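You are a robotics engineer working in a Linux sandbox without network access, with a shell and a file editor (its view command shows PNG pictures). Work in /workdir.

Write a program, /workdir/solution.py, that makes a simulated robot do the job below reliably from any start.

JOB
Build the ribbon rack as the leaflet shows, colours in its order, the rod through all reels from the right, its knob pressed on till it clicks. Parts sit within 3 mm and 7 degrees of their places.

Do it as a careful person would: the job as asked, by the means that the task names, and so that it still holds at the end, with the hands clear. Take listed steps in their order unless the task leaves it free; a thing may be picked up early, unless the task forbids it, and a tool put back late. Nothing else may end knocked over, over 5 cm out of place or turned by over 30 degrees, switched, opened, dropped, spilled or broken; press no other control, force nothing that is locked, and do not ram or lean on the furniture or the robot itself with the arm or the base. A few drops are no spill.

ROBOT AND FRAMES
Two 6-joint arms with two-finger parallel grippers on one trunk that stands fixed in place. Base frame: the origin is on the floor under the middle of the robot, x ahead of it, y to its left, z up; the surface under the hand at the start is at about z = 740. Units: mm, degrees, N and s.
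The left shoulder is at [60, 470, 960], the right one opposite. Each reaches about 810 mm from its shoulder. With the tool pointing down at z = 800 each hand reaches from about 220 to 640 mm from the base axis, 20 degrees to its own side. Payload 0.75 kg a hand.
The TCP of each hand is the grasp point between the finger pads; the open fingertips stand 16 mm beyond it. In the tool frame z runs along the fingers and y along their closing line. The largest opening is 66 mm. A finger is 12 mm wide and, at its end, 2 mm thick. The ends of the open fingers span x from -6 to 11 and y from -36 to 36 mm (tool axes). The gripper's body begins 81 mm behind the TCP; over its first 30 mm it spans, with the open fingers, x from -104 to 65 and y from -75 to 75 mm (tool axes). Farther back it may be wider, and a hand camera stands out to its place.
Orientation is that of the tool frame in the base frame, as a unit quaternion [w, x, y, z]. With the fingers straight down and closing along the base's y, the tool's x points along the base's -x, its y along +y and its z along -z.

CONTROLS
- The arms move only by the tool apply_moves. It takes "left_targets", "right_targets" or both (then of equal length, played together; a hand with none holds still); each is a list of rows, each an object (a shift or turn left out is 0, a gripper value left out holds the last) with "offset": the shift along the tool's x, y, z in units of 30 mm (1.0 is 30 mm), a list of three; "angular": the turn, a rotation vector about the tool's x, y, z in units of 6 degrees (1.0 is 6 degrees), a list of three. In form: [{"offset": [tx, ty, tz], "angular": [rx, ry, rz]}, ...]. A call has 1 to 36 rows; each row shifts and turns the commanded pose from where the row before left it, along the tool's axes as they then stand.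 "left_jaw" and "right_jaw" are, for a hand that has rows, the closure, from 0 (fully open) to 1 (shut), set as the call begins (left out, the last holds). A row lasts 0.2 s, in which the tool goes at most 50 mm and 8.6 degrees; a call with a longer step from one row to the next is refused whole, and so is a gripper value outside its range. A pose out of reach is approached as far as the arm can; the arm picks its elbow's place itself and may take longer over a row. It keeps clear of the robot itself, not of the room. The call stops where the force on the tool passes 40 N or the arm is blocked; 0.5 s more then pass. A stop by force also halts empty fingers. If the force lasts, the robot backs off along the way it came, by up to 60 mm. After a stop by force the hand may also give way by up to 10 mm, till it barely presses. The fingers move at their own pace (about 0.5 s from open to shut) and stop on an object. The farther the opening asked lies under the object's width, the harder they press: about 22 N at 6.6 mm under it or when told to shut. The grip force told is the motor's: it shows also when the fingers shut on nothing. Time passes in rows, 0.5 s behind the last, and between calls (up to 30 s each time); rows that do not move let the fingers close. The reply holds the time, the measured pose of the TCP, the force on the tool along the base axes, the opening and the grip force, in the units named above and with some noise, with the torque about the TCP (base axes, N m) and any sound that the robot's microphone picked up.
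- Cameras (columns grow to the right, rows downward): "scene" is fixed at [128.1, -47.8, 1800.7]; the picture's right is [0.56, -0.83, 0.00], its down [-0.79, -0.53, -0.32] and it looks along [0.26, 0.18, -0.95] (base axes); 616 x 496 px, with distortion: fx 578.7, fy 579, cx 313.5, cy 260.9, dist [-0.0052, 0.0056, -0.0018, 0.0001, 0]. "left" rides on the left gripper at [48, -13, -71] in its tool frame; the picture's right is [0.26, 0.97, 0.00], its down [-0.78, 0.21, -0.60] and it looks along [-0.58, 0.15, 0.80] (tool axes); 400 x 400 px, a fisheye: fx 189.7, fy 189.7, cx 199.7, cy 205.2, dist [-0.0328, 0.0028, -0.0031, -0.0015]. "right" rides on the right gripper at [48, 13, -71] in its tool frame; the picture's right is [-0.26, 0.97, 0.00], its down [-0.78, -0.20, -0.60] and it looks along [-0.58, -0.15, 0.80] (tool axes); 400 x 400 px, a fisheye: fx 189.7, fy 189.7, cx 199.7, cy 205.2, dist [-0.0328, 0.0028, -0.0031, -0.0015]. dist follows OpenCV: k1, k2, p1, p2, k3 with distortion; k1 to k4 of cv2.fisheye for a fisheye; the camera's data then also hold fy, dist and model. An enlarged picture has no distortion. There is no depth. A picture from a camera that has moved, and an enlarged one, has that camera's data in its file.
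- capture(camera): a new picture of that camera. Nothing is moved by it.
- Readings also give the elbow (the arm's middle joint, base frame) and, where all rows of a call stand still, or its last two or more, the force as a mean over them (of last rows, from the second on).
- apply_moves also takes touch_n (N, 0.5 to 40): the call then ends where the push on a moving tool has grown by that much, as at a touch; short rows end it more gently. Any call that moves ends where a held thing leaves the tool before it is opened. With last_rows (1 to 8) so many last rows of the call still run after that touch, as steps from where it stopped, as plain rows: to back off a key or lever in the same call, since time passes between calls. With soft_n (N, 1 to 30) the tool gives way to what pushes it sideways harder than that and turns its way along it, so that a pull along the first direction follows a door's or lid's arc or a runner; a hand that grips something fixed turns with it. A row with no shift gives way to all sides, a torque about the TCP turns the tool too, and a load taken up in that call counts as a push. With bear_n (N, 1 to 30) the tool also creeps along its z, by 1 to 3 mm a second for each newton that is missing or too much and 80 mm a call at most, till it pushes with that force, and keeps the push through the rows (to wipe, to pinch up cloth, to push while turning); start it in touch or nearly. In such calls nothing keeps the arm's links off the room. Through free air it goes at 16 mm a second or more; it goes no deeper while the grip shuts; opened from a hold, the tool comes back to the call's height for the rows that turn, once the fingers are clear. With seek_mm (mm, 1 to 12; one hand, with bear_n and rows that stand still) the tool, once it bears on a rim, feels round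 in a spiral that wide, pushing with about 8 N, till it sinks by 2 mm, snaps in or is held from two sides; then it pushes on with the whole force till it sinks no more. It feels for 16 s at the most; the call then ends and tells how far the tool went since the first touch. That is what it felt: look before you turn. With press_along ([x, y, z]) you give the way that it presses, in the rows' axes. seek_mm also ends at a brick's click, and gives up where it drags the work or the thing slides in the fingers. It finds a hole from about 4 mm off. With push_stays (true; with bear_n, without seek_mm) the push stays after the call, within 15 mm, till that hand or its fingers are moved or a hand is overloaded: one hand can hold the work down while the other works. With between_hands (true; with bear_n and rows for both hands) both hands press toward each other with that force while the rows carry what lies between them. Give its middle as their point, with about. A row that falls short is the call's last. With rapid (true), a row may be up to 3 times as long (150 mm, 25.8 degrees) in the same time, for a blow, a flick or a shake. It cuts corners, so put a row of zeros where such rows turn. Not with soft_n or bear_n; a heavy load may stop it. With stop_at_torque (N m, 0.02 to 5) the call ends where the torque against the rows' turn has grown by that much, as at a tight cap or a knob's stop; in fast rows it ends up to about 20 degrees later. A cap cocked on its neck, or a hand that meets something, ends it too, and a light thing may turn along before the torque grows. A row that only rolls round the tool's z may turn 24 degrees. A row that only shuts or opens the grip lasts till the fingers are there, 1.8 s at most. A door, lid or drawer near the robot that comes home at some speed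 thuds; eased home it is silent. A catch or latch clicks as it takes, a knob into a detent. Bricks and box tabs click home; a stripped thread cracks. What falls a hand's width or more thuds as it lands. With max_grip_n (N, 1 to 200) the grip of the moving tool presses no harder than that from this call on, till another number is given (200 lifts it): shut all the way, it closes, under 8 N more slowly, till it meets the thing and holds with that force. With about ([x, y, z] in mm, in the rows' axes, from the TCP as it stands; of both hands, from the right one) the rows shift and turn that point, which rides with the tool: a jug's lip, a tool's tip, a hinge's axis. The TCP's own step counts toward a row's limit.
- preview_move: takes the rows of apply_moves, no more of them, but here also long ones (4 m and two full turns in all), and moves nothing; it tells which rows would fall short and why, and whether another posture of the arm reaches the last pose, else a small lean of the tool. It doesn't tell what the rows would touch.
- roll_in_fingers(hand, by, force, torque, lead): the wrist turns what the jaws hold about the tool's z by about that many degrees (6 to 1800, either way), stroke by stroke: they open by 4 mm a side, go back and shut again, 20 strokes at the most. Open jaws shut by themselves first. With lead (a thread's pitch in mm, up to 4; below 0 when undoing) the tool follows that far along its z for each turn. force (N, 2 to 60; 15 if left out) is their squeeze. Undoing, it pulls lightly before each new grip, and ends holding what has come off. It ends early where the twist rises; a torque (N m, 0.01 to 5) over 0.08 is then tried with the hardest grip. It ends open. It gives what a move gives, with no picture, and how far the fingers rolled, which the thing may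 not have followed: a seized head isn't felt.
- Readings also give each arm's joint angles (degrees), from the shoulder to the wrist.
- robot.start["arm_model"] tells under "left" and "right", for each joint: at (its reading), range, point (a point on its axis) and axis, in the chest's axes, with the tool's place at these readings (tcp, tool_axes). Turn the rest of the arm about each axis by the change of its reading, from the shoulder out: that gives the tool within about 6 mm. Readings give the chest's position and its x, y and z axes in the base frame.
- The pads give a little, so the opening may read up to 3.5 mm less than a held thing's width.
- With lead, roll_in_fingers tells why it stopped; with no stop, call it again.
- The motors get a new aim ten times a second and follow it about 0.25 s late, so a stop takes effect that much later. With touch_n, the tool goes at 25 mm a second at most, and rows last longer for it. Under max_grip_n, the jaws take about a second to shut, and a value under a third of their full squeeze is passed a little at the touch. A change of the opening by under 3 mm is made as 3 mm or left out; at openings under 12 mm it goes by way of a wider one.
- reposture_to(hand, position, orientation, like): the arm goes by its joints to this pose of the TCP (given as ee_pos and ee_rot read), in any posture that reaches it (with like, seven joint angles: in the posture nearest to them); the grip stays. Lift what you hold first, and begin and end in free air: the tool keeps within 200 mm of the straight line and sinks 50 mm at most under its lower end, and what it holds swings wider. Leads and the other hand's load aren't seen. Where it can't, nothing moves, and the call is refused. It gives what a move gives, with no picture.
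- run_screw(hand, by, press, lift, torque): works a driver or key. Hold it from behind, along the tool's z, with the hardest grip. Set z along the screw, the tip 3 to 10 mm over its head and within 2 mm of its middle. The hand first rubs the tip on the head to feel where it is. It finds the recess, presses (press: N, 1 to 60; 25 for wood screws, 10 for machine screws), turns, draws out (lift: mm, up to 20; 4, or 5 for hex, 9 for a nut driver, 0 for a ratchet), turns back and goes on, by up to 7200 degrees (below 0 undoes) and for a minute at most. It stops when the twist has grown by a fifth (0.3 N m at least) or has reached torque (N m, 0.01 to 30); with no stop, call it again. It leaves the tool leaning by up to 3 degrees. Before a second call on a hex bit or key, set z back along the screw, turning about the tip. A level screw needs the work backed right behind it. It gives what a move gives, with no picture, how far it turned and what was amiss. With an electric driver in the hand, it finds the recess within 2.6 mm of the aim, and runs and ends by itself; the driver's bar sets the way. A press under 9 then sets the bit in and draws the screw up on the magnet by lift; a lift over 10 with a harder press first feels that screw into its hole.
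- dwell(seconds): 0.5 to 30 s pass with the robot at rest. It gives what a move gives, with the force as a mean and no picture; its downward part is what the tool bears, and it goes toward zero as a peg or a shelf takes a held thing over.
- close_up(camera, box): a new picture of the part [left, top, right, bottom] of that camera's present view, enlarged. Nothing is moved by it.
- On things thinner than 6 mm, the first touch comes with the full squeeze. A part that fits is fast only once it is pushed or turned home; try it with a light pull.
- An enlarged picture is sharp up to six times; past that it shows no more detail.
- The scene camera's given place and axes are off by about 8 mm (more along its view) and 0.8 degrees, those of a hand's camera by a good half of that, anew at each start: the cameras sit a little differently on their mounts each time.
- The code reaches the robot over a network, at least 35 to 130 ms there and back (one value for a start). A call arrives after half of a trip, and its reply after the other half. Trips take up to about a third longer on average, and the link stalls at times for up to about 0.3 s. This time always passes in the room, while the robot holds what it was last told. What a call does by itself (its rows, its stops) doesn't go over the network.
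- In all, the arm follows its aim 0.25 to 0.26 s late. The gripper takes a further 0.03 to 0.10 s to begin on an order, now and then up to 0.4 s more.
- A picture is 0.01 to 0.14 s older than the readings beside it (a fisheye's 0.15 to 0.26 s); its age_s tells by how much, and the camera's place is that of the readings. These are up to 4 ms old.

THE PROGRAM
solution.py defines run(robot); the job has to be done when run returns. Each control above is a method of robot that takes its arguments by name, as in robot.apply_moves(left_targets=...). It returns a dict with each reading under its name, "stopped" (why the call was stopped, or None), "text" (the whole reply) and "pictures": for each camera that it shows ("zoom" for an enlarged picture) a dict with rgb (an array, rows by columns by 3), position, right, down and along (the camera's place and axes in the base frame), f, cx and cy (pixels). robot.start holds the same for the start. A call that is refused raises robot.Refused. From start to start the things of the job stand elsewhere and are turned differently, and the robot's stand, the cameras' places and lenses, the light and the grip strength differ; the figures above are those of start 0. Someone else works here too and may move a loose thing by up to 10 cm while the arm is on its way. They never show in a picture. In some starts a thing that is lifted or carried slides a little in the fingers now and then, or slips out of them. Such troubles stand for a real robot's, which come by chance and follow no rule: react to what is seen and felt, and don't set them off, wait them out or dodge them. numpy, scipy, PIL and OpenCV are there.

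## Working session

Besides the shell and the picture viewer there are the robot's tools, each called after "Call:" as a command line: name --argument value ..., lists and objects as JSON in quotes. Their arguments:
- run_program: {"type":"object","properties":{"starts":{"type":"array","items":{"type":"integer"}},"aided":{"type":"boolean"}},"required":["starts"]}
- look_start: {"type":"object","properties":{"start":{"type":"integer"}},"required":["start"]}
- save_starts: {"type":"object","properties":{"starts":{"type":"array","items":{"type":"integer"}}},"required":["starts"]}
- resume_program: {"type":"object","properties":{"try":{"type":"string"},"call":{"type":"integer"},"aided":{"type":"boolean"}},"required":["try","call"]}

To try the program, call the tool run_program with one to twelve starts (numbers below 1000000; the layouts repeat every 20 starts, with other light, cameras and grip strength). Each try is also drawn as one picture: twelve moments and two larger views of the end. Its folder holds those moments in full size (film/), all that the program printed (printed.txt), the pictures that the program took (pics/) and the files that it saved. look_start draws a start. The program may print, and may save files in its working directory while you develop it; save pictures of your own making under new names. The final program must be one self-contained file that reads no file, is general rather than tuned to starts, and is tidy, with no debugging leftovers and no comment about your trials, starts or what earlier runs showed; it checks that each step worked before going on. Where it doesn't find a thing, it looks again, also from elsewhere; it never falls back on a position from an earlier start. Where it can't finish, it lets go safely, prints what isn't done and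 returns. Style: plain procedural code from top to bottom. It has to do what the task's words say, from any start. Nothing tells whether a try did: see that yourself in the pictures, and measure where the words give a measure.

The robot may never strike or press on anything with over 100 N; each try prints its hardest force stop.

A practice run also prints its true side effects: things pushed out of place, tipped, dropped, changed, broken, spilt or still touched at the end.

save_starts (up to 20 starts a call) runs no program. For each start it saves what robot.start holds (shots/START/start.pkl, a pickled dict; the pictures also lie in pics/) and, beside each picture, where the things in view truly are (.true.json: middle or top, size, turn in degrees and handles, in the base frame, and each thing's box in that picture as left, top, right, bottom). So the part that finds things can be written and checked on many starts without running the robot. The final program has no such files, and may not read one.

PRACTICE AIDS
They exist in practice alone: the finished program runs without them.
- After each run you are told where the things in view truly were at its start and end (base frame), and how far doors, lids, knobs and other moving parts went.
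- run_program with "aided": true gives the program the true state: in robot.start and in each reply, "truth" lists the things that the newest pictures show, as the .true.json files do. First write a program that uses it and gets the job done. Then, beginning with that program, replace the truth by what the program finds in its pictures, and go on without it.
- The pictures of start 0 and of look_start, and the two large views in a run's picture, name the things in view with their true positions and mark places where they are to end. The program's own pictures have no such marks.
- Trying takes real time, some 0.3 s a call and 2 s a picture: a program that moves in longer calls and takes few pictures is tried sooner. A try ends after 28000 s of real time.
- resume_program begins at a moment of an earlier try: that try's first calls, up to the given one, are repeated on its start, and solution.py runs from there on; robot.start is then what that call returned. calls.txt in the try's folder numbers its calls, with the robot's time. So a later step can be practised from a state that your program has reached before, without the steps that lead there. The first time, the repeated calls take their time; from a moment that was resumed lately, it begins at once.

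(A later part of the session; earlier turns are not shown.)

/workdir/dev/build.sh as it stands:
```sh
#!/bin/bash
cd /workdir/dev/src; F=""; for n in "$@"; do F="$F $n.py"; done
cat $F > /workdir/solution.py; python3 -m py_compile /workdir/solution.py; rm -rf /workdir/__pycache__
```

```bash
cd /workdir; cat dev/src/move.py dev/src/x4.py dev/src/debug.py
```

```text
# ---------------------------------------------------------------- moving
# The joints sag under their load and stick until the command leads them by their friction, so
# each command carries that lead.

class Trouble(Exception):
    """A step did not go as planned."""


def lead_of(hand, q):
    """The lead (radians) that each joint needs against its load, and against its friction."""
    T, points, axes = chain(hand, q)
    weights = [(2, (points[1] + points[2]) / 2, 7.8), (4, (points[2] + points[3]) / 2, 7.8),
               (6, points[3] + 80 * T[:3, 2], 6.9)]
    load = np.array([sum(np.cross(at - points[j], -EZ * newtons) @ axes[j] for last, at, newtons in weights if j < last)
                     for j in range(6)]) / 1000
    sag = -load * [0, 0.162, 0.14, 0.8, 0.45, 0]
    friction = np.array([0.06, 0.1, 0.1, 0.16, 0.16, 0.16]) + np.abs(load) * [0, 0.095, 0.11, 0, 0, 0]
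    return np.radians(sag), np.radians(friction)


def reading_for(w, hand, T):
    """The joint readings at which the tool truly has the pose T."""
    return joints_for(hand, T @ inv(w["value"][hand]))[0] - w["value"][hand + " joints"]


def room_at(w, hand, T):
    """How many mm of reach are left at a tool pose; below 0 where it is out of reach."""
    q, left = joints_for(hand, T)
    inside = np.degrees(np.minimum(q - JOINT_RANGE[:, 0], JOINT_RANGE[:, 1] - q)) - 6
    return min(left, 3 * inside[[0, 1, 3, 4, 5]].min(), 3 * (np.degrees(q[4]) - 15), 3 * (165 - np.degrees(q[2])))


def rows_through(w, hand, aims):
    rows = []
    for T in aims:
        d = six(inv(w["aim"][hand]) @ T)
        n = int(max(np.linalg.norm(d[:3]) / 48, np.degrees(np.linalg.norm(d[3:])) / 8.3)) + 1
        start = w["aim"][hand]
        for k in range(1, n + 1):
            step = six(inv(w["aim"][hand]) @ start @ small(d * k / n))
            rows.append({"offset": (step[:3] / 30).tolist(), "angular": (np.degrees(step[3:]) / 6).tolist()})
            w["aim"][hand] = w["aim"][hand] @ small(step)
    return rows


def anchor(w, hand, T):
    """Commands a pose outright, so that the commanded pose is known again."""
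    q = joints_for(hand, T)[0]
    like = np.insert(np.degrees(q) * [-SIDE[hand], 1, 1, -SIDE[hand], 1, -SIDE[hand]], 2, 0)
    take_reply(w, w["robot"].reposture_to(hand=hand, position=T[:3, 3].tolist(), orientation=to_quat(T[:3, :3]),
                                          like=like.tolist()))
    w["aim"][hand] = T


def command(w, joints, **options):
    """Plays lists of commanded joint angles, one list for each hand that moves."""
    rows = {hand: rows_through(w, hand, [chain(hand, q)[0] for q in qs]) for hand, qs in joints.items()}
    count = max(len(r) for r in rows.values())
    for first in range(0, count, 36):
        targets = {hand + "_targets": (r + [{"offset": [0, 0, 0]}] * count)[first:min(first + 36, count)]
                   for hand, r in rows.items()}
        take_reply(w, w["robot"].apply_moves(**targets, **options))
        if w["reply"]["stopped"]:
            why = w["reply"]["stopped"]
            for hand in joints:
                anchor(w, hand, chain(hand, w["joints"][hand] + lead_of(hand, w["joints"][hand])[0])[0])
            raise Trouble(why)


def commanded(w, hand):
    return joints_for(hand, w["aim"][hand])[0]


def led(w, hand, path):
    """Commands that take the joints along a path of readings."""
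    last, result = w["joints"][hand], []
    sag, friction = lead_of(hand, last)
    strain = np.clip((commanded(w, hand) - last - sag) / friction, -1, 1)
    for q in path:
        sag, friction = lead_of(hand, q)
        strain = np.clip(strain + (q - last) / np.radians(0.06), -1, 1)
        result.append(q + sag + strain * friction)
        last = q
    return result


def line(w, hand, goals, speed):
    """Joint readings, one a row, that take the tool in straight lines through the goals."""
    here, path = where(w, hand), []
    for goal in goals:
        qa, qb = joints_for(hand, here)[0], joints_for(hand, goal)[0]
        swing = max(np.abs(qb - qa)[3:].max(), np.linalg.norm(rotvec(here[:3, :3].T @ goal[:3, :3])))
        n = int(max(np.linalg.norm(goal[:3, 3] - here[:3, 3]) / (0.2 * speed), np.degrees(swing) / 7.5)) + 1
        for s in np.arange(1, n + 1) / n:
            T = pose(here[:3, 3] + s * (goal[:3, 3] - here[:3, 3]),
                     here[:3, :3] @ rot(s * rotvec(here[:3, :3].T @ goal[:3, :3])))
            if swing > 0.3:
                T[:3, :3] = chain(hand, qa + s * (qb - qa))[0][:3, :3]
                T[:2, 3] += HAND * (T[:2, 2] - here[:2, 2] - s * (goal[:2, 2] - here[:2, 2]))
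            path.append(reading_for(w, hand, T))
        here = goal
    return path


def jaw_option(hand, width):
    return {} if width is None else {hand + "_jaw": float(np.clip(1 - width / 66, 0, 1))}


def move(w, hand, goals, speed=150.0, width=None):
    if min(room_at(w, hand, T) for T in goals) < 0:
        raise Trouble("a place is out of the %s hand's reach" % hand)
    path = line(w, hand, goals, speed)
    command(w, {hand: led(w, hand, path + path[-1:])}, **jaw_option(hand, width))


def set_jaw(w, hand, width):
    command(w, {hand: [commanded(w, hand)] * 3}, **jaw_option(hand, width))


def miss(w, hand, goal, point):
    """How far a point of the tool is from where it is at the goal (mm), and the turn left (radians)."""
    here = where(w, hand)
    return apply(goal, point) - apply(here, point), rotvec(goal[:3, :3] @ here[:3, :3].T)


def settle(w, hand, goal, point=PINCH, across=0.6, up=1.5, degrees=0.8, tries=12):
    """Works a point of the tool onto its goal in small steps. The wrist, which moves in jumps, is
    left alone while the tool's turn is good enough."""
    extra = np.zeros(6)
    for _ in range(tries):
        off, twist = miss(w, hand, goal, point)
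        turned = np.degrees(np.linalg.norm(twist)) > degrees
        if np.hypot(off[0], off[1]) < across and abs(off[2]) < up and not turned:
            return True
        q = w["joints"][hand]
        T, points, axes = chain(hand, q)
        levers = np.cross(axes, apply(T, point) - points)
        if turned:
            step = reading_for(w, hand, goal) - q
            wanted = np.abs(step) > np.radians([0.04, 0.1, 0.1, 0.25, 0.25, 0.25])
        else:
            weights = np.array([1 / across, 1 / across, 1 / up])
            step, wanted = np.zeros(6), np.zeros(6, bool)
            for group in ([0], [2], [1], [0, 2], [0, 1], [1, 2], [0, 1, 2]):
                A = levers[group].T * weights[:, None]
                amounts = np.linalg.solve(A.T @ A + 2e3 * np.eye(len(group)), A.T @ (off * weights))
                if np.linalg.norm(off * weights - A @ amounts) < 0.6 or len(group) == 3:
                    step[group], wanted[group] = amounts, True
                    break
        sag, friction = lead_of(hand, q)
        aim = commanded(w, hand)
        way = np.sign(step)
        strain = np.maximum(way * (aim - q - sag), 0.75 * friction)
        command(w, {hand: [np.where(wanted, q + sag + way * strain + 0.8 * step, aim)]})
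    return False


def tool_turn(yaw, tilt):
    return turn(EZ, yaw) @ turn(EY, 180 - tilt)


def grip_pose(T, point, yaw, tilt):
    return T @ shift(*point) @ tool_turn(yaw, tilt) @ shift(*-PINCH)


def raised(T, mm):
    return shift(z=mm) @ T


def init_truth(w):
    tr={}
    for t in w['robot'].start['truth']: tr.setdefault(t['name'],[]).append(t)
    def put(name,T): hang(w,name,None,T,upright_spread(T,2,.2,.1,1))
    t=tr['ribbon rack base'][0]; put('base',shift(*t['centre'][:2],TABLE)@turn(EZ,t['yaw']))
    ends=sorted(tr['rack end'],key=lambda t:-t['centre'][1])
    S=shift(*np.mean([t['centre'][:2] for t in ends],0),TABLE)@turn(EZ,ends[0]['yaw']); put('stand',S)
    for n,x in zip(['end 0','divider 0','divider 1','divider 2','divider 3','end 1'],range(-100,101,40)):
        hang(w,n,'stand',shift(x,0,6),spread_of([.3,.7,.1],[.1,.4,.3]))
    for c in BAY_X:
        t=tr[c+' satin reel'][0]; T=shift(*t['centre'])@turn(EZ,t['yaw']+180); put('reel '+c,T)
    t=tr['rod knob'][0]; put('knob',shift(*t['centre'])@turn(EY,90))
    t=tr['reel rod'][0]; put('rod',shift(*t['centre'])@turn(EZ,t['yaw']-90)@shift(83))
    t=tr['guide bar'][0]; put('bar',shift(*t['centre'])@turn(EZ,t['yaw']))


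def show_cal(w,h):
    dbg('cal',h,np.degrees(w['value'][h+' joints']),w['value'][h+' camera'][:3,3],'slack',six(w['value'][h])*[1,1,1,57.3,57.3,57.3])


def run(robot):
    w=new_world(robot); init_truth(w); h='left'
    anchor(w,'right',shift(250,-450,1000)@tool_turn(0,0))
    anchor(w,h,shift(330,350,960)@tool_turn(0,0))
    v=snap(w,h,apply(where(w,h),box_corners((0,10),(-36,36),(-15,16))))
    observe(w,h,[v],h); show_cal(w,h)
    for yaw,tilt,dz in ((0,20,100),(-50,10,80),(-80,20,60)):
        move(w,h,[grip_pose(pose(where(w,'base')[:3,3]),(-40,40,24+dz),yaw,tilt)])
        v=snap(w,h,corners_of(w,'base'),.1); observe(w,h,[v],'base'); show_cal(w,h)
    for name,x,y,half in (('end 0',-80,0,4.5),('divider 0',-46.5,10,2),('divider 1',-15.5,10,2)):
        gz=66 if half>3 else 62
        G=lambda:grip_pose(where(w,name),(0,0,gz),90,20)
        move(w,h,[shift(z=930-where(w,h)[2,3])@where(w,h),raised(G(),110),raised(G(),45)],width=2*half+16)
        v=snap(w,h,corners_of(w,name),.25); observe(w,h,[v],'stand'); observe(w,h,[v],name); show_cal(w,h)
        move(w,h,[G()],60); settle(w,h,G(),across=1.0)
        v=snap(w,h,corners_of(w,name),.15); observe(w,h,[v],'stand'); observe(w,h,[v],name); observe(w,h,[v],h)
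        set_jaw(w,h,0); dbg('grip',opening(w,h),w['reply'][h+'_grip_force'])
        hang(w,name,h,between(w,h,name),spread_of([1,1,1],[2,2,1]))
        move(w,h,[raised(where(w,h),25)],40); move(w,h,[raised(where(w,h),70)],100)
        v=snap(w,h,corners_of(w,name),.1); observe(w,h,[v],name); dbg('inhand',six(inv(inv(grip_pose(np.eye(4),(0,0,gz),90,20)))@w['value'][name])*[1,1,1,57.3,57.3,57.3])
        A=lambda z:where(w,'base')@shift(x,y,z)@inv(w['value'][name])
        move(w,h,[A(100),A(40)])
        for z in (27,26):
            loosen(w,name,spread_of(.3,.5))
            v=snap(w,h,apply(where(w,'base'),box_corners((x-40,x+40),(-58,40),(0,60))),.05); observe(w,h,[v],'base'); observe(w,h,[v],name); show_cal(w,h)
            if z==27: move(w,h,[A(z)],30)
            settle(w,h,A(z),w['value'][name][:3,3])
            dbg('in base',six(between(w,'base',name))*[1,1,1,57.3,57.3,57.3])
        for z in (21,15,10,5,3):
            move(w,h,[A(z)],25); dbg('in base',six(between(w,'base',name))*[1,1,1,57.3,57.3,57.3])
            if between(w,'base',name)[2,3]>z+5: break
        loosen(w,name,spread_of(1,1))
        v=snap(w,h,apply(where(w,'base'),box_corners((x-40,x+40),(-58,40),(0,60))),.05); observe(w,h,[v],'base'); observe(w,h,[v],name)
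        dbg('in base',six(between(w,'base',name))*[1,1,1,57.3,57.3,57.3])
        set_jaw(w,h,2*half+12); hang(w,name,'base',shift(x,y,6),spread_of([.3,.5,2],[.5,1,.3]))
        move(w,h,[raised(where(w,h),40)],60)
        v=snap(w,h,corners_of(w,'base'),.05); observe(w,h,[v],'base'); observe(w,h,[v],name); dbg('left at',six(between(w,'base',name))*[1,1,1,57.3,57.3,57.3])


# ======== DEV ONLY
import pickle, time as _time
from PIL import Image as _Image
np.set_printoptions(precision=2,suppress=True,linewidth=200)
_LOG=open('log.txt','w'); _N=[0]; _CALLS=[]; _SHOT={}
def dbg(*a):
    print('[%d]'%_N[0],*a,file=_LOG,flush=True)
class _Wrap:
    def __init__(s,r): s._r=r; s.start=r.start; s.Refused=r.Refused
    def __getattr__(s,n):
        def f(**k):
            try: r=getattr(s._r,n)(**k)
            except s.Refused as e:
                dbg('REFUSED',n,e); _CALLS.append((n,k,str(e))); raise
            _N[0]+=1
            _CALLS.append((n,k,{a:({c:{x:y for x,y in p.items() if x!='rgb'} for c,p in b.items()} if a=='pictures' else b) for a,b in r.items()}))
            if r.get('stopped'): dbg('STOPPED',r['stopped'])
            extra=[l for l in r['text'].split('\n') if not l.startswith(('time','left','right','chest','stopped')) and 'of its own' not in l and l!='taken']
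            if extra: dbg('TEXT',extra)
            return r
        return f
def _draw(w,camera,view,name,fit):
    key=id(view)
    if key not in _SHOT:
        _SHOT.clear() if len(_SHOT)>6 else None
        _SHOT[key]=(view,'ov_%04d_%s_%d.jpg'%(_N[0],camera[0],len(_SHOT)),cv2.resize(view['rgb'],None,fx=1.5,fy=1.5,interpolation=cv2.INTER_CUBIC),[])
    _,fn,im,names=_SHOT[key]
    shape=finger_shape(opening(w,name)) if name in SIDE else shape_of(name)
    col=[(0,255,0),(0,255,255),(255,255,0),(255,0,255)][len(names)%4]; names.append(name)
    pts=visible_edges(view,shape,fit['pose'],screens(w,camera,name))[0]
    for u in project(view,apply(fit['pose'],pts)) if len(pts) else []:
        cv2.circle(im,(int(((u[0]+.5)*1.5-.5)*16),int(((u[1]+.5)*1.5-.5)*16)),11,col,-1,cv2.LINE_AA,4)
    cv2.putText(im,'%d %s %.2f'%(_N[0],name,fit['match']),(4,14*len(names)),0,.45,col,1,cv2.LINE_AA)
    _Image.fromarray(im).save(fn,quality=88)
_match=match
def match(w,camera,views,name,*a,**k):
    t=_time.time()
    fit=_match(w,camera,views,name,*a,**k)
    if fit is None: dbg('  match',camera,name,None)
    else:
        dbg('  match',camera,name,'n',fit['count'],'m %.2f odd %.1f'%(fit['match'],fit['odd']),'chg',fit['change']*[1,1,1,57.3,57.3,57.3],'sd',np.sqrt(np.diag(np.linalg.inv(np.linalg.inv(fit['spread'])+fit['info'])))*[1,1,1,57.3,57.3,57.3],'%.1fs'%(_time.time()-t))
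        for v in views: _draw(w,camera,v,name,fit)
    return fit
_settle=settle
def settle(w,hand,goal,point=PINCH,*a,**k):
    n=_N[0]; o0=miss(w,hand,goal,point)
    ok=_settle(w,hand,goal,point,*a,**k); o=miss(w,hand,goal,point)
    dbg('  settle',hand,ok,_N[0]-n,'from',o0[0],np.degrees(o0[1]),'to',o[0],np.degrees(o[1]))
    return ok
_move=move
def move(w,hand,goals,*a,**k):
    _move(w,hand,goals,*a,**k); o=miss(w,hand,goals[-1],PINCH)
    dbg('  move',hand,'at',where(w,hand)[:3,3].round(1),'miss',o[0],np.degrees(o[1]),'F',w['reply'][hand+'_force'],'w',opening(w,hand))
_run=run
def run(robot):
    r=_Wrap(robot)
    try: _run(r)
    finally: pickle.dump(dict(start=robot.start,calls=_CALLS),open('calls.pkl','wb'))
```

```bash
cd /workdir; rm -f dev/cams.pkl; dev/build.sh geo shape parts fit belief move x4 debug; wc -l solution.py; df -h . | tail -1
```

```text
1009 solution.py
/dev/vda        252G  1.6G   80G   2% /
```

Call:
run_program --starts '[15,8,17]' --aided true

```text
start 15: the program crashed; ended at 21 s after 13 calls; force stops 1, the hardest at 40 N; side effects: none; picture: runs/008_start15/film.png
truly, at the start (base frame, mm): ribbon rack base middle [483.0, 27.0, 752.0], turned -72.0 degrees; rack end middle [505.0, 450.0, 784.0], turned -82.0 degrees; rack divider middle [510.0, 411.0, 783.0], turned -82.0 degrees; rack divider middle [516.0, 371.0, 783.0], turned -82.0 degrees; rack divider middle [522.0, 332.0, 783.0], turned -82.0 degrees; rack divider middle [527.0, 292.0, 783.0], turned -82.0 degrees; rack end middle [533.0, 252.0, 784.0], turned -82.0 degrees; red satin reel middle [305.0, 319.0, 778.0], turned 74.0 degrees; yellow satin reel middle [350.0, 475.0, 778.0], turned 74.0 degrees; green satin reel middle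 [291.0, 267.0, 778.0], turned 74.0 degrees; blue satin reel middle [335.0, 423.0, 778.0], turned 74.0 degrees; purple satin reel middle [320.0, 371.0, 778.0], turned 74.0 degrees; reel rod middle [334.0, -255.0, 760.0], turned 24.0 degrees; guide bar middle [444.0, -233.0, 746.0], turned -87.0 degrees; rod knob middle [342.0, 41.0, 750.0], turned 9.0 degrees; reel cradle middle [320.0, 371.0, 747.0], turned -106.0 degrees
truly, at the end (base frame, mm): ribbon rack base middle [483.0, 27.0, 752.0], turned -72.0 degrees; rack end middle [505.0, 451.0, 784.0], turned -82.0 degrees; rack divider middle [510.0, 411.0, 783.0], turned -82.0 degrees; rack divider middle [516.0, 371.0, 783.0], turned -82.0 degrees; rack divider middle [521.0, 332.0, 783.0], turned -82.0 degrees; rack divider middle [527.0, 292.0, 783.0], turned -82.0 degrees; rack end middle [533.0, 252.0, 784.0], turned -82.0 degrees; red satin reel middle [305.0, 319.0, 778.0], turned 74.0 degrees; yellow satin reel middle [350.0, 475.0, 778.0], turned 74.0 degrees; green satin reel middle [291.0, 267.0, 778.0], turned 74.0 degrees; blue satin reel middle [335.0, 423.0, 778.0], turned 74.0 degrees; purple satin reel middle [320.0, 371.0, 778.0], turned 74.0 degrees; reel rod middle [334.0, -255.0, 760.0], turned 24.0 degrees; guide bar middle [444.0, -233.0, 746.0], turned -87.0 degrees; rod knob middle [342.0, 41.0, 750.0], turned 9.0 degrees; slotted stand middle [519.0, 351.0, 750.0], turned -82.0 degrees
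Traceback (most recent call last):
  File "solution.py", line 1008, in run
    try: _run(r)
         ~~~~^^^
  File "solution.py", line 927, in run
    move(w,h,[G()],60); settle(w,h,G(),across=1.0)
    ~~~~^^^^^^^^^^^^^^
  File "solution.py", line 1003, in move
    _move(w,hand,goals,*a,**k); o=miss(w,hand,goals[-1],PINCH)
    ~~~~~^^^^^^^^^^^^^^^^^^^^^
  File "solution.py", line 836, in move
    command(w, {hand: led(w, hand, path + path[-1:])}, **jaw_option(hand, width))
    ~~~~~~~^^^^^^^^^^^^^^^^^^^^^^^^^^^^^^^^^^^^^^^^^^^^^^^^^^^^^^^^^^^^^^^^^^^^^^
  File "solution.py", line 790, in command
    raise Trouble(why)
<run_path>.Trouble: stopped in row 5 (left hand): the force on the tool passed its limit at 40 N (the readings are from after the stop); the commanded pose is now the measured one

start 8: the program crashed; ended at 101 s after 90 calls; force stops 0; side effects: rack plate2 is still touched; picture: runs/008_start8/film.png
truly, at the start (base frame, mm): ribbon rack base middle [482.0, -3.0, 752.0], turned -77.0 degrees; rack end middle [455.0, 400.0, 784.0], turned -93.0 degrees; rack divider middle [453.0, 360.0, 783.0], turned -93.0 degrees; rack divider middle [451.0, 320.0, 783.0], turned -93.0 degrees; rack divider middle [448.0, 280.0, 783.0], turned -93.0 degrees; rack divider middle [446.0, 240.0, 783.0], turned -93.0 degrees; rack end middle [444.0, 200.0, 784.0], turned -93.0 degrees; red satin reel middle [301.0, 101.0, 778.0], turned 96.0 degrees; yellow satin reel middle [286.0, 262.0, 778.0], turned 95.0 degrees; green satin reel middle [306.0, 47.0, 778.0], turned 96.0 degrees; blue satin reel middle [291.0, 208.0, 778.0], turned 95.0 degrees; purple satin reel middle [296.0, 155.0, 778.0], turned 95.0 degrees; reel rod middle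 [395.0, -376.0, 760.0], turned -16.0 degrees; guide bar middle [438.0, -203.0, 746.0], turned 153.0 degrees; rod knob middle [224.0, -87.0, 750.0], turned 75.0 degrees; reel cradle middle [296.0, 155.0, 747.0], turned -85.0 degrees
truly, at the end (base frame, mm): ribbon rack base middle [482.0, -3.0, 752.0], turned -77.0 degrees; rack end middle [464.0, 75.0, 786.0], turned -77.0 degrees; rack divider middle [481.0, 45.0, 785.0], turned -77.0 degrees; rack divider middle [449.0, 318.0, 873.0], turned -94.0 degrees; rack divider middle [448.0, 280.0, 783.0], turned -93.0 degrees; rack divider middle [446.0, 240.0, 783.0], turned -93.0 degrees; rack end middle [444.0, 200.0, 784.0], turned -93.0 degrees; red satin reel middle [301.0, 101.0, 778.0], turned 96.0 degrees; yellow satin reel middle [286.0, 262.0, 778.0], turned 95.0 degrees; green satin reel middle [306.0, 47.0, 778.0], turned 96.0 degrees; blue satin reel middle [291.0, 208.0, 778.0], turned 95.0 degrees; purple satin reel middle [296.0, 155.0, 778.0], turned 95.0 degrees; reel rod middle [395.0, -376.0, 760.0], turned -16.0 degrees; guide bar middle [438.0, -203.0, 746.0], turned 153.0 degrees; rod knob middle [224.0, -87.0, 750.0], turned 75.0 degrees; slotted stand middle [449.0, 300.0, 750.0], turned -93.0 degrees
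Traceback (most recent call last):
  File "solution.py", line 1008, in run
    try: _run(r)
         ~~~~^^^
  File "solution.py", line 934, in run
    move(w,h,[A(100),A(40)])
    ~~~~^^^^^^^^^^^^^^^^^^^^
  File "solution.py", line 1003, in move
    _move(w,hand,goals,*a,**k); o=miss(w,hand,goals[-1],PINCH)
    ~~~~~^^^^^^^^^^^^^^^^^^^^^
  File "solution.py", line 834, in move
    raise Trouble("a place is out of the %s hand's reach" % hand)
<run_path>.Trouble: a place is out of the left hand's reach

start 17: the program ran to its end; ended at 116 s after 107 calls; force stops 0; side effects: none; picture: runs/008_start17/film.png
truly, at the start (base frame, mm): ribbon rack base middle [515.0, 30.0, 752.0], turned -95.0 degrees; rack end middle [510.0, 385.0, 784.0], turned -96.0 degrees; rack divider middle [506.0, 345.0, 783.0], turned -96.0 degrees; rack divider middle [502.0, 305.0, 783.0], turned -96.0 degrees; rack divider middle [498.0, 265.0, 783.0], turned -96.0 degrees; rack divider middle [494.0, 225.0, 783.0], turned -96.0 degrees; rack end middle [490.0, 185.0, 784.0], turned -96.0 degrees; red satin reel middle [307.0, 293.0, 778.0], turned 82.0 degrees; yellow satin reel middle [330.0, 453.0, 778.0], turned 82.0 degrees; green satin reel middle [300.0, 240.0, 778.0], turned 82.0 degrees; blue satin reel middle [322.0, 400.0, 778.0], turned 82.0 degrees; purple satin reel middle [315.0, 346.0, 778.0], turned 82.0 degrees; reel rod middle [493.0, -198.0, 760.0], turned 7.0 degrees; guide bar middle [406.0, -177.0, 762.0], turned 98.0 degrees; rod knob middle [307.0, 40.0, 750.0], turned -19.0 degrees; reel cradle middle [315.0, 346.0, 747.0], turned -98.0 degrees
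truly, at the end (base frame, mm): ribbon rack base middle [515.0, 30.0, 752.0], turned -95.0 degrees; rack end middle [522.0, 110.0, 786.0], turned -95.0 degrees; rack divider middle [527.0, 76.0, 789.0], turned -95.0 degrees; rack divider middle [526.0, 45.0, 789.0], turned -95.0 degrees; rack divider middle [498.0, 265.0, 783.0], turned -96.0 degrees; rack divider middle [494.0, 225.0, 783.0], turned -96.0 degrees; rack end middle [490.0, 185.0, 784.0], turned -96.0 degrees; red satin reel middle [307.0, 293.0, 778.0], turned 82.0 degrees; yellow satin reel middle [330.0, 453.0, 778.0], turned 82.0 degrees; green satin reel middle [300.0, 240.0, 778.0], turned 82.0 degrees; blue satin reel middle [322.0, 400.0, 778.0], turned 82.0 degrees; purple satin reel middle [315.0, 346.0, 778.0], turned 82.0 degrees; reel rod middle [493.0, -198.0, 760.0], turned 7.0 degrees; guide bar middle [406.0, -177.0, 762.0], turned 98.0 degrees; rod knob middle [307.0, 40.0, 750.0], turned -19.0 degrees; leaflet middle [727.0, -80.0, 873.0], turned -86.0 degrees
```

```bash
cd /workdir; cut -c1-220 runs/008_start17/log.txt; echo; cut -c1-220 runs/008_start15/log.txt
```

```text
[3]   match left left n 119 m 0.77 odd 2.5 chg [-2.89 -1.66  3.51 -0.18 -0.31  0.23] sd [0.06 0.06 0.17 0.14 0.15 0.12] 0.3s
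[3] cal left [0. 0. 0. 0. 0. 0.] [ 45.23 -13.83 -71.24] slack [0. 0. 0. 0. 0. 0.]
[4]   move left at [475.1  70.1 878.5] miss [-0.84 -0.13 -3.07] [-0.13 -0.08  0.09] F [-4.2, 4.1, 0.1] w 66.0
[5]   match left base n 51 m 0.52 odd 13.9 chg [142.97 257.16 -74.5    2.48   0.87  -8.65] sd [ 2.03 18.86 11.93  1.19  1.59  0.86] 0.3s
[5] cal left [ 0.82  0.25  0.25 -1.32  2.26 -5.67] [ 45.04 -14.01 -71.09] slack [ 0.06  0.11  0.11 -0.02 -0.01 -0.09]
[6]   move left at [475.2  68.2 856.3] miss [ 0.83  0.08 -0.92] [-0.11  0.    0.23] F [-3.6, 4.0, 0.7] w 66.0
[7]   match left base n 831 m 0.68 odd 9.0 chg [-0.64 -8.93 -9.27 -1.48  0.95 -0.69] sd [0.1  0.18 0.24 0.23 0.18 0.1 ] 0.3s
[7] cal left [ 0.64  0.46 -0.61 -1.36  0.63 -6.02] [ 45.1  -13.91 -71.42] slack [-0.2   0.83  0.04 -0.14  0.25 -0.06]
[8]   move left at [473.4  70.2 833.7] miss [1.25 0.03 1.75] [ 0.11 -0.03 -0.03] F [4.4, -3.5, -0.8] w 66.0
[9]   match left base n 873 m 0.67 odd 5.8 chg [ 7.64  0.58 -0.71  0.72 -0.32  0.27] sd [0.11 0.16 0.18 0.19 0.13 0.09] 0.3s
[9] cal left [ 0.39  0.4  -0.54 -0.93  0.8  -7.36] [ 45.55 -13.48 -71.82] slack [ 0.13  0.14 -0.03  0.15  0.21 -0.05]
[10]   move left at [510.1 384.7 869. ] miss [-0.49 -0.15 -0.56] [-0.04  0.37  0.03] F [0.7, -0.5, 1.2] w 25.5
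[11]   match left stand n 168 m 0.62 odd 4.0 chg [ 3.44  4.18 -1.06  0.69 -0.2  -0.45] sd [0.1  0.14 0.41 0.21 0.28 0.1 ] 0.3s
[11]   match left end 0 n 277 m 0.62 odd 0.6 chg [ 2.27  3.64 -0.77 -0.1   0.14  0.05] sd [0.13 0.18 0.33 0.12 0.12 0.09] 0.1s
[11] cal left [ 0.5   0.49 -0.75 -1.05  1.11 -7.04] [ 45.35 -13.66 -71.74] slack [ 0.02  0.05  0.18 -0.04  0.28 -0.01]
[12]   move left at [509.6 385.2 824.5] miss [ 0.51 -0.96 -1.03] [-0.02  0.04 -0.07] F [1.1, -0.5, 1.4] w 25.5
[15]   settle left True 3 from [ 0.51 -0.96 -1.03] [-0.02  0.04 -0.07] to [-0.19 -0.28  0.48] [-0.01  0.05 -0.18]
[16]   match left stand n 132 m 0.63 odd 5.0 chg [ 2.1   4.81 -1.14  0.42 -0.01  0.18] sd [0.09 0.13 0.33 0.16 0.22 0.08] 0.2s
[16]   match left end 0 n 273 m 0.10 odd 3.8 chg [0.12 0.13 0.27 0.02 0.25 0.16] sd [0.18 0.24 0.3  0.18 0.17 0.12] 0.0s
[16]   match left left n 150 m 0.24 odd 18.7 chg [-0.74  0.12 -0.43  0.12  0.18 -0.1 ] sd [0.1  0.08 0.25 0.14 0.14 0.14] 0.0s
[17] grip 8.3 24.6
[18]   move left at [509.4 384.  845.3] miss [ 1.79 -0.12  2.96] [ 0.04 -0.21  0.04] F [-0.4, -1.0, -2.7] w 8.3
[19]   move left at [509.  383.6 912.9] miss [0.42 0.47 2.39] [ 0.04 -0.36 -0.06] F [-0.6, 0.4, -2.4] w 8.3
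[20]   match left end 0 n 236 m 0.63 odd 2.7 chg [ 2.44  3.92 -2.18 -0.7   0.57 -0.39] sd [0.08 0.13 0.27 0.12 0.07 0.08] 0.3s
[20] inhand [-0.04  0.06 -0.88 -0.58  0.53  0.01]
[21]   move left at [522.9 111.  858. ] miss [-0.84 -0.79  0.22] [ 0.02  0.09 -0.07] F [0.6, -1.2, 0.6] w 7.8
[22]   match left base n 226 m 0.69 odd 7.6 chg [ 2.93  1.21 -2.75 -0.45  0.12  0.02] sd [0.09 0.18 0.39 0.18 0.26 0.08] 0.3s
[22]   match left end 0 n 230 m 0.48 odd 27.7 chg [ 2.88  2.3  -2.21  1.14 -0.35 -0.02] sd [0.06 0.15 0.32 0.12 0.07 0.09] 0.1s
[22] cal left [ 0.53  0.48 -0.79 -0.86  1.15 -7.21] [ 46.07 -12.95 -72.5 ] slack [-0.46  0.92 -0.53  0.05 -0.16 -0.07]
[23]   move left at [523.  110.6 845.4] miss [0.39 0.06 1.13] [-0.12 -0.03  0.06] F [-3.4, 3.0, -0.3] w 7.8
[23]   settle left True 0 from [ 0.43 -0.08  1.13] [-0.12 -0.03  0.06] to [ 0.43 -0.08  1.13] [-0.12 -0.03  0.06]
[23] in base [-80.04  -0.44  25.87  -0.05   0.11  -0.06]
[24]   match left base n 235 m 0.62 odd 1.3 chg [ 1.99  2.35 -1.12 -0.04 -0.04 -0.08] sd [0.09 0.15 0.3  0.16 0.24 0.08] 0.3s
[24]   match left end 0 n 229 m 0.53 odd 17.0 chg [ 1.68  2.02 -2.24 -0.32 -0.19 -0.1 ] sd [0.07 0.13 0.28 0.11 0.07 0.09] 0.1s
[24] cal left [ 0.54  0.49 -0.79 -0.85  1.15 -7.2 ] [ 46.18 -12.84 -72.65] slack [-0.56  1.02 -0.49  0.   -0.17 -0.1 ]
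[36]   settle left False 12 from [-0.47  0.47  1.63] [ 0.   -0.32  0.1 ] to [-1.04 -0.84  0.32] [ 0.06 -0.1  -0.11]
[36] in base [-80.94   0.95  25.68  -0.09  -0.07   0.11]
[37]   move left at [523.1 111.7 842. ] miss [-0.88 -0.34  0.05] [-0.02  0.01 -0.37] F [-0.1, 0.2, 0.9] w 7.8
[37] in base [-80.46   0.87  20.95   0.01   0.02   0.37]
[38]   move left at [522.9 110.7 837.6] miss [-0.66  0.61 -1.52] [-0.19  0.27  0.06] F [1.4, -1.9, 0.6] w 7.8
[38] in base [-79.73   1.02  16.51   0.24   0.22  -0.06]
[39]   move left at [522.5 111.1 832.9] miss [-0.28  0.28 -1.79] [0.14 0.23 0.11] F [3.5, -1.6, 1.4] w 7.8
[39] in base [-79.6    0.61  11.8    0.24  -0.12  -0.11]
[40]   move left at [522.9 111.  830.2] miss [-0.69  0.4  -4.07] [0.25 0.22 0.13] F [-1.1, 0.6, 5.7] w 7.8
[40] in base [-79.39   1.02   9.09   0.24  -0.23  -0.13]
[41]   move left at [522.9 109.9 829.8] miss [-0.76  1.54 -5.76] [0.48 0.44 0.29] F [-1.8, 1.9, 9.9] w 8.1
[41] in base [-78.01   1.49   8.78   0.49  -0.43  -0.29]
[42]   match left base n 238 m 0.68 odd 1.1 chg [ 1.56  2.61 -1.4   0.07  0.03 -0.01] sd [0.08 0.15 0.25 0.16 0.22 0.08] 0.2s
[42]   match left end 0 n 192 m 0.60 odd 10.3 chg [-0.2   1.61 -2.36 -0.43  0.59  0.18] sd [0.15 0.15 0.25 0.11 0.11 0.1 ] 0.1s
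[42] in base [-77.86   3.63   6.64   0.01   0.09  -0.09]
[44]   move left at [521.5 111.3 861.7] miss [ 0.39 -0.36  2.83] [-0.08  0.07  0.07] F [0.3, 0.2, -2.0] w 21.1
[45]   match left base n 705 m 0.72 odd 0.8 chg [ 1.82  2.2  -1.06  0.01 -0.04  0.04] sd [0.09 0.12 0.18 0.16 0.12 0.07] 0.3s
[45]   match left end 0 n 249 m 0.55 odd 1.5 chg [ 2.01  2.74 -0.27 -0.38 -0.42 -0.05] sd [0.17 0.22 0.43 0.16 0.14 0.1 ] 0.1s
[45] left at [-80.11  -0.29   6.43  -0.33  -0.43  -0.04]
[46]   move left at [504.8 346.1 864.7] miss [ 0.56 -0.7  -0.17] [-0.03  0.11  0.06] F [0.0, 0.3, 1.6] w 21.1
[47]   match left stand n 308 m 0.63 odd 2.7 chg [ 2.28  4.95 -1.17  0.47 -0.06  0.06] sd [0.08 0.1  0.31 0.17 0.19 0.06] 0.2s
[47]   match left divider 0 n 128 m 0.72 odd 0.5 chg [ 2.62  3.85 -1.25  0.05 -0.14  0.08] sd [0.13 0.43 0.34 0.22 0.12 0.11] 0.0s
[47] cal left [ 0.54  0.48 -0.82 -0.82  1.23 -7.27] [ 46.03 -12.97 -72.61] slack [ 0.01  0.22 -0.16 -0.02  0.3   0.03]
[48]   move left at [505.8 344.8 819.5] miss [-0.42  0.86  0.05] [ 0.18  0.12 -0.04] F [0.6, 0.3, 1.7] w 21.1
[48]   settle left True 0 from [-0.42  0.86  0.05] [ 0.18  0.12 -0.04] to [-0.42  0.86  0.05] [ 0.18  0.12 -0.04]
[49]   match left stand n 204 m 0.62 odd 1.2 chg [ 2.05  3.88 -1.47  0.24  0.05 -0.  ] sd [0.07 0.12 0.28 0.14 0.16 0.07] 0.3s
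[49]   match left divider 0 n 136 m 0.33 odd 17.1 chg [-0.61  0.36  0.66 -0.16 -0.41  0.06] sd [0.14 0.38 0.27 0.19 0.11 0.12] 0.0s
[49]   match left left n 139 m 0.21 odd 16.5 chg [-0.54  0.36 -0.39  0.12  0.18 -0.14] sd [0.1  0.07 0.24 0.14 0.13 0.14] 0.0s
[50] grip 2.9 24.7
[51]   move left at [504.6 346.4 842.4] miss [ 1.04 -0.63  1.74] [-0.08 -0.21  0.01] F [-1.1, 0.0, -2.7] w 2.9
[52]   move left at [504.5 345.7 910.4] miss [0.17 0.76 2.01] [0.12 0.07 0.28] F [0.0, -0.9, -1.5] w 2.9
[53]   match left divider 0 n 120 m 0.47 odd 4.3 chg [ 2.49  3.99 -1.11 -0.22  2.8   1.55] sd [0.06 0.55 0.74 1.6  0.09 0.11] 0.4s
[53] inhand [ 0.36 -0.29  0.42 -0.29  2.64  1.39]
[54]   move left at [527.8  77.2 852.6] miss [1.49 1.51 0.26] [ 0.05  0.18 -0.21] F [0.5, 0.0, 1.4] w 2.9
[55]   match left base n 315 m 0.63 odd 4.3 chg [ 1.88  1.67 -1.74 -0.31  0.18 -0.01] sd [0.08 0.15 0.26 0.18 0.21 0.08] 0.2s
[55]   match left divider 0 n 123 m 0.51 odd 5.4 chg [ 1.98  2.18 -0.61 -0.05  0.8  -0.83] sd [0.07 0.51 0.75 1.55 0.1  0.13] 0.0s
[55] cal left [ 0.52  0.41 -0.73 -0.72  1.17 -7.41] [ 46.49 -12.52 -73.03] slack [ 0.05  0.72 -0.73  0.13 -0.14 -0.05]
[56]   move left at [528.9  78.1 842.6] miss [ 0.72  1.78 -2.8 ] [-0.01  0.22  0.21] F [-1.4, 0.9, 5.2] w 2.9
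[68]   settle left False 12 from [ 0.5   1.77 -2.8 ] [-0.01  0.22  0.21] to [-1.19  2.19 -2.22] [-0.04  0.44  0.43]
[68] in base [-44.44  11.4   29.22   0.43   0.08  -0.43]
[69]   match left base n 337 m 0.65 odd 0.5 chg [ 1.08  2.3  -0.63  0.02  0.08  0.01] sd [0.07 0.12 0.19 0.16 0.18 0.07] 0.2s
[69]   match left divider 0 n 131 m 0.51 odd 1.9 chg [ 1.41  1.12 -0.27 -0.2   0.31 -0.04] sd [0.07 0.35 0.74 1.56 0.1  0.14] 0.0s
[69] cal left [ 0.52  0.4  -0.72 -0.71  1.16 -7.46] [ 46.5  -12.52 -73.02] slack [ 0.19  0.49 -0.63  0.16 -0.1  -0.06]
[81]   settle left False 12 from [-0.58  2.68 -3.3 ] [-0.28  0.25  0.48] to [-1.27 -0.25 -1.76] [-0.55  0.27 -0.04]
[81] in base [-46.88  11.23  27.76   0.22   0.57   0.04]
[82]   move left at [530.8  77.4 841. ] miss [-1.15  3.17 -7.37] [0.14 0.79 0.3 ] F [-0.9, 0.1, 12.9] w 3.1
[82] in base [-43.39  12.29  28.37   0.8   -0.06  -0.3 ]
[83]   match left base n 320 m 0.66 odd 0.2 chg [ 1.42  2.1  -0.45  0.    0.02 -0.03] sd [0.07 0.12 0.19 0.15 0.17 0.07] 0.2s
[83]   match left divider 0 n 134 m 0.56 odd 10.0 chg [ 0.34 -4.4   0.55  2.11  0.56 -0.48] sd [0.07 0.39 1.   1.28 0.1  0.14] 0.0s
[83] in base [-41.39  10.4   28.21   2.9    0.49  -0.75]
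[85]   move left at [528.4  81.6 870.3] miss [ 0.24 -0.93  1.99] [-0.21 -0.04 -0.1 ] F [0.7, 0.5, -3.0] w 16.1
[86]   match left base n 703 m 0.68 odd 5.5 chg [ 2.61  2.83 -0.05  0.07 -0.39 -0.12] sd [0.11 0.15 0.22 0.17 0.12 0.1 ] 0.3s
[86]   match left divider 0 n 132 m 0.78 odd 2.5 chg [ 2.23  2.69 -0.42  0.09 -0.14 -0.48] sd [0.18 0.71 0.58 0.53 0.18 0.15] 0.0s
[86] left at [-46.44   9.76   6.21   0.09  -0.13  -0.38]
[87]   move left at [500.1 306.2 865.7] miss [ 0.71 -0.49 -1.21] [ 0.14  0.22 -0.29] F [1.2, 0.2, 2.4] w 20.0
[88]   match left stand n 356 m 0.68 odd 1.8 chg [ 2.71  4.64 -0.93  0.35 -0.01  0.04] sd [0.08 0.08 0.24 0.17 0.15 0.06] 0.2s
[88]   match left divider 1 n 128 m 0.71 odd 0.4 chg [ 2.99  4.46 -1.36  0.05 -0.04  0.06] sd [0.13 0.43 0.31 0.22 0.12 0.11] 0.0s
[88] cal left [ 0.51  0.41 -0.74 -0.71  1.24 -7.43] [ 46.17 -12.83 -72.75] slack [-0.07  0.02  0.16 -0.06  0.26  0.02]
[89]   move left at [500.8 306.3 820.7] miss [-0.08 -0.5  -1.17] [-0.04  0.13 -0.15] F [0.5, -1.3, 1.2] w 20.0
[89]   settle left True 0 from [-0.08 -0.5  -1.17] [-0.04  0.13 -0.15] to [-0.08 -0.5  -1.17] [-0.04  0.13 -0.15]
[90]   match left stand n 230 m 0.69 odd 1.2 chg [ 2.65  4.26 -1.17  0.23  0.02  0.01] sd [0.07 0.09 0.19 0.14 0.13 0.06] 0.2s
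[90]   match left divider 1 n 132 m 0.30 odd 9.6 chg [ 0.02  0.37  0.21 -0.1  -0.49  0.19] sd [0.14 0.36 0.24 0.19 0.11 0.13] 0.0s
[90]   match left left n 138 m 0.21 odd 14.9 chg [-0.37  0.46 -0.36  0.11  0.18 -0.17] sd [0.1  0.07 0.24 0.13 0.14 0.13] 0.0s
[91] grip 2.9 24.6
[92]   move left at [500.  307.3 843.3] miss [ 0.91 -1.45  1.92] [-0.3  -0.19 -0.03] F [-0.3, -0.1, -2.4] w 2.9
[93]   move left at [498.9 307.4 911.4] miss [ 1.13 -0.04  1.97] [0.13 0.03 0.25] F [-0.2, -1.3, -2.8] w 2.9
[94]   match left divider 1 n 125 m 0.39 odd 5.5 chg [ 3.41  4.26 -1.18 -0.19  1.66  2.14] sd [0.06 0.51 0.71 1.5  0.09 0.11] 0.2s
[94] inhand [ 0.32 -0.52 -0.56 -0.13  1.71  2.08]
[95]   move left at [526.2  46.4 855. ] miss [ 0.28  0.28 -1.09] [-0.13  0.18 -0.02] F [1.2, -1.3, 0.8] w 2.9
[96]   match left base n 375 m 0.66 odd 8.0 chg [ 1.33  1.54 -1.88 -0.25  0.3   0.05] sd [0.07 0.12 0.2  0.18 0.19 0.08] 0.3s
[96]   match left divider 1 n 125 m 0.53 odd 0.9 chg [ 2.51  3.6  -0.92 -0.46  0.45 -0.01] sd [0.07 0.49 0.74 1.43 0.1  0.13] 0.0s
[96] cal left [ 0.5   0.31 -0.63 -0.63  1.17 -7.58] [ 46.86 -12.18 -73.33] slack [ 0.34  0.9  -1.1   0.21 -0.11 -0.04]
[97]   move left at [525.8  47.6 840.7] miss [ 0.12 -0.3   0.11] [-0.2   0.11  0.13] F [1.1, -0.4, 1.3] w 2.9
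[97]   settle left True 0 from [ 0.01 -0.53  0.12] [-0.2   0.11  0.13] to [ 0.01 -0.53  0.12] [-0.2   0.11  0.13]
[97] in base [-16.02   9.94  26.88   0.09   0.21  -0.13]
[98]   match left base n 440 m 0.64 odd 0.9 chg [ 0.53  1.08 -0.41  0.07 -0.01 -0.06] sd [0.06 0.11 0.15 0.16 0.16 0.08] 0.4s
[98]   match left divider 1 n 125 m 0.56 odd 13.6 chg [ 1.68  3.18 -0.62 -0.75  1.21 -1.29] sd [0.07 0.48 0.76 1.44 0.11 0.15] 0.1s
[98] cal left [ 0.49  0.3  -0.62 -0.62  1.18 -7.6 ] [ 46.86 -12.17 -73.34] slack [ 0.48  0.87 -1.19  0.19 -0.05 -0.08]
[101]   settle left True 3 from [ 0.03 -0.89 -1.16] [-1.44 -0.57  1.33] to [ 0.36 -0.25  1.28] [-0.13 -0.15  0.02]
[101] in base [-15.71   9.62  24.72  -0.16   0.12  -0.02]
[102]   move left at [525.5  47.1 837.9] miss [-0.79  1.56 -3.28] [0.2  0.4  0.41] F [-1.3, 0.2, 12.4] w 3.1
[102] in base [-13.85  11.37  24.3    0.42  -0.16  -0.41]
[103]   move left at [526.6  46.3 838.1] miss [-1.93  2.37 -9.44] [0.34 0.86 0.54] F [-1.6, 1.5, 14.5] w 3.1
[103] in base [-13.04  13.08  24.48   0.89  -0.25  -0.54]
[104]   match left base n 407 m 0.65 odd 1.7 chg [ 0.45  1.64 -0.21  0.06  0.01 -0.05] sd [0.06 0.11 0.15 0.15 0.15 0.08] 0.2s
[104]   match left divider 1 n 133 m 0.63 odd 9.4 chg [-0.28 -4.92  0.84  1.43  1.25 -0.52] sd [0.07 0.41 1.02 1.31 0.1  0.13] 0.0s
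[104] in base [-10.97  10.75  24.56   2.26   0.96  -1.  ]
[106]   move left at [522.8  48.1 864.6] miss [1.04 0.22 1.58] [-0.04 -0.14  0.18] F [1.2, -1.3, -1.7] w 16.1
[107]   match left base n 664 m 0.66 odd 2.4 chg [ 1.33  0.65  0.01  0.06 -0.1   0.08] sd [0.1  0.12 0.19 0.18 0.14 0.09] 0.3s
[107]   match left divider 1 n 129 m 0.71 odd 0.7 chg [ 1.43  1.59  0.04  0.07 -0.19  0.02] sd [0.19 0.67 0.57 0.52 0.2  0.17] 0.0s
[107] left at [-15.52   9.66   6.38   0.06  -0.18   0.02]

[3]   match left left None
[3] cal left [0. 0. 0. 0. 0. 0.] [ 48.45 -13.87 -70.91] slack [0. 0. 0. 0. 0. 0.]
[4]   move left at [440.9  65.7 877.2] miss [ 1.32  1.3  -1.77] [ 0.02  0.15 -0.11] F [-1.4, 3.8, -0.6] w 66.0
[5]   match left base n 834 m 0.48 odd 6.4 chg [-7.92 16.36 -2.21  1.02  1.    4.7 ] sd [0.14 0.32 0.34 0.41 0.27 0.15] 0.4s
[5] cal left [-0.54 -0.2  -0.09 -1.87 -1.33  3.43] [ 48.87 -13.7  -72.33] slack [ 0.04  0.01 -0.03  0.04  0.04  0.05]
[6]   move left at [444.4  64.8 856.5] miss [-0.27  1.23 -1.12] [0.1  0.1  0.04] F [-2.4, 2.1, 0.1] w 66.0
[7]   match left base n 850 m 0.67 odd 22.0 chg [ 7.17  4.32 -2.45  0.44  1.23  0.27] sd [0.18 0.18 0.28 0.25 0.17 0.11] 0.3s
[7] cal left [ 0.33 -0.72  0.56 -2.89 -1.35  4.65] [ 53.6  -14.91 -71.69] slack [ 0.86 -0.14 -0.24  0.1  -0.36  0.08]
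[8]   move left at [445.6  63.9 837.1] miss [ 0.61 -0.19 -1.62] [-0.37  0.   -0.03] F [0.8, -2.0, -0.7] w 66.0
[9]   match left base n 861 m 0.68 odd 8.2 chg [-0.51 -1.16 -3.04 -0.67  0.53 -0.3 ] sd [0.14 0.11 0.17 0.19 0.12 0.09] 0.3s
[9] cal left [ 0.65 -0.83  0.67 -3.35 -1.73  5.78] [ 54.17 -15.06 -71.63] slack [ 0.36  0.31 -0.48 -0.17 -0.17  0.06]
[10]   move left at [505.3 452.2 869.4] miss [-0.96 -2.27 -0.92] [ 0.05 -0.08 -0.23] F [-0.2, 0.7, 0.8] w 24.8
[11]   match left stand n 207 m 0.64 odd 3.9 chg [ 0.94  4.94 -2.09  0.44  0.05  0.75] sd [0.09 0.13 0.4  0.21 0.28 0.09] 0.3s
[11]   match left end 0 n 276 m 0.57 odd 3.2 chg [ 3.72  1.68  0.35 -0.21  0.39  0.13] sd [0.14 0.21 0.45 0.13 0.11 0.09] 0.1s
[11] cal left [ 0.69 -0.83  0.9  -3.43 -1.82  6.27] [ 53.51 -14.96 -73.45] slack [-0.05 -0.1  -0.94  0.13  0.12  0.03]
[12] STOPPED stopped in row 5 (left hand): the force on the tool passed its limit at 40 N (the readings are from after the stop); the commanded pose is now the measured one
[12] TEXT ['stops so far: 1, the hardest at 40 N']
[13] TEXT ['stops so far: 1, the hardest at 40 N']
```

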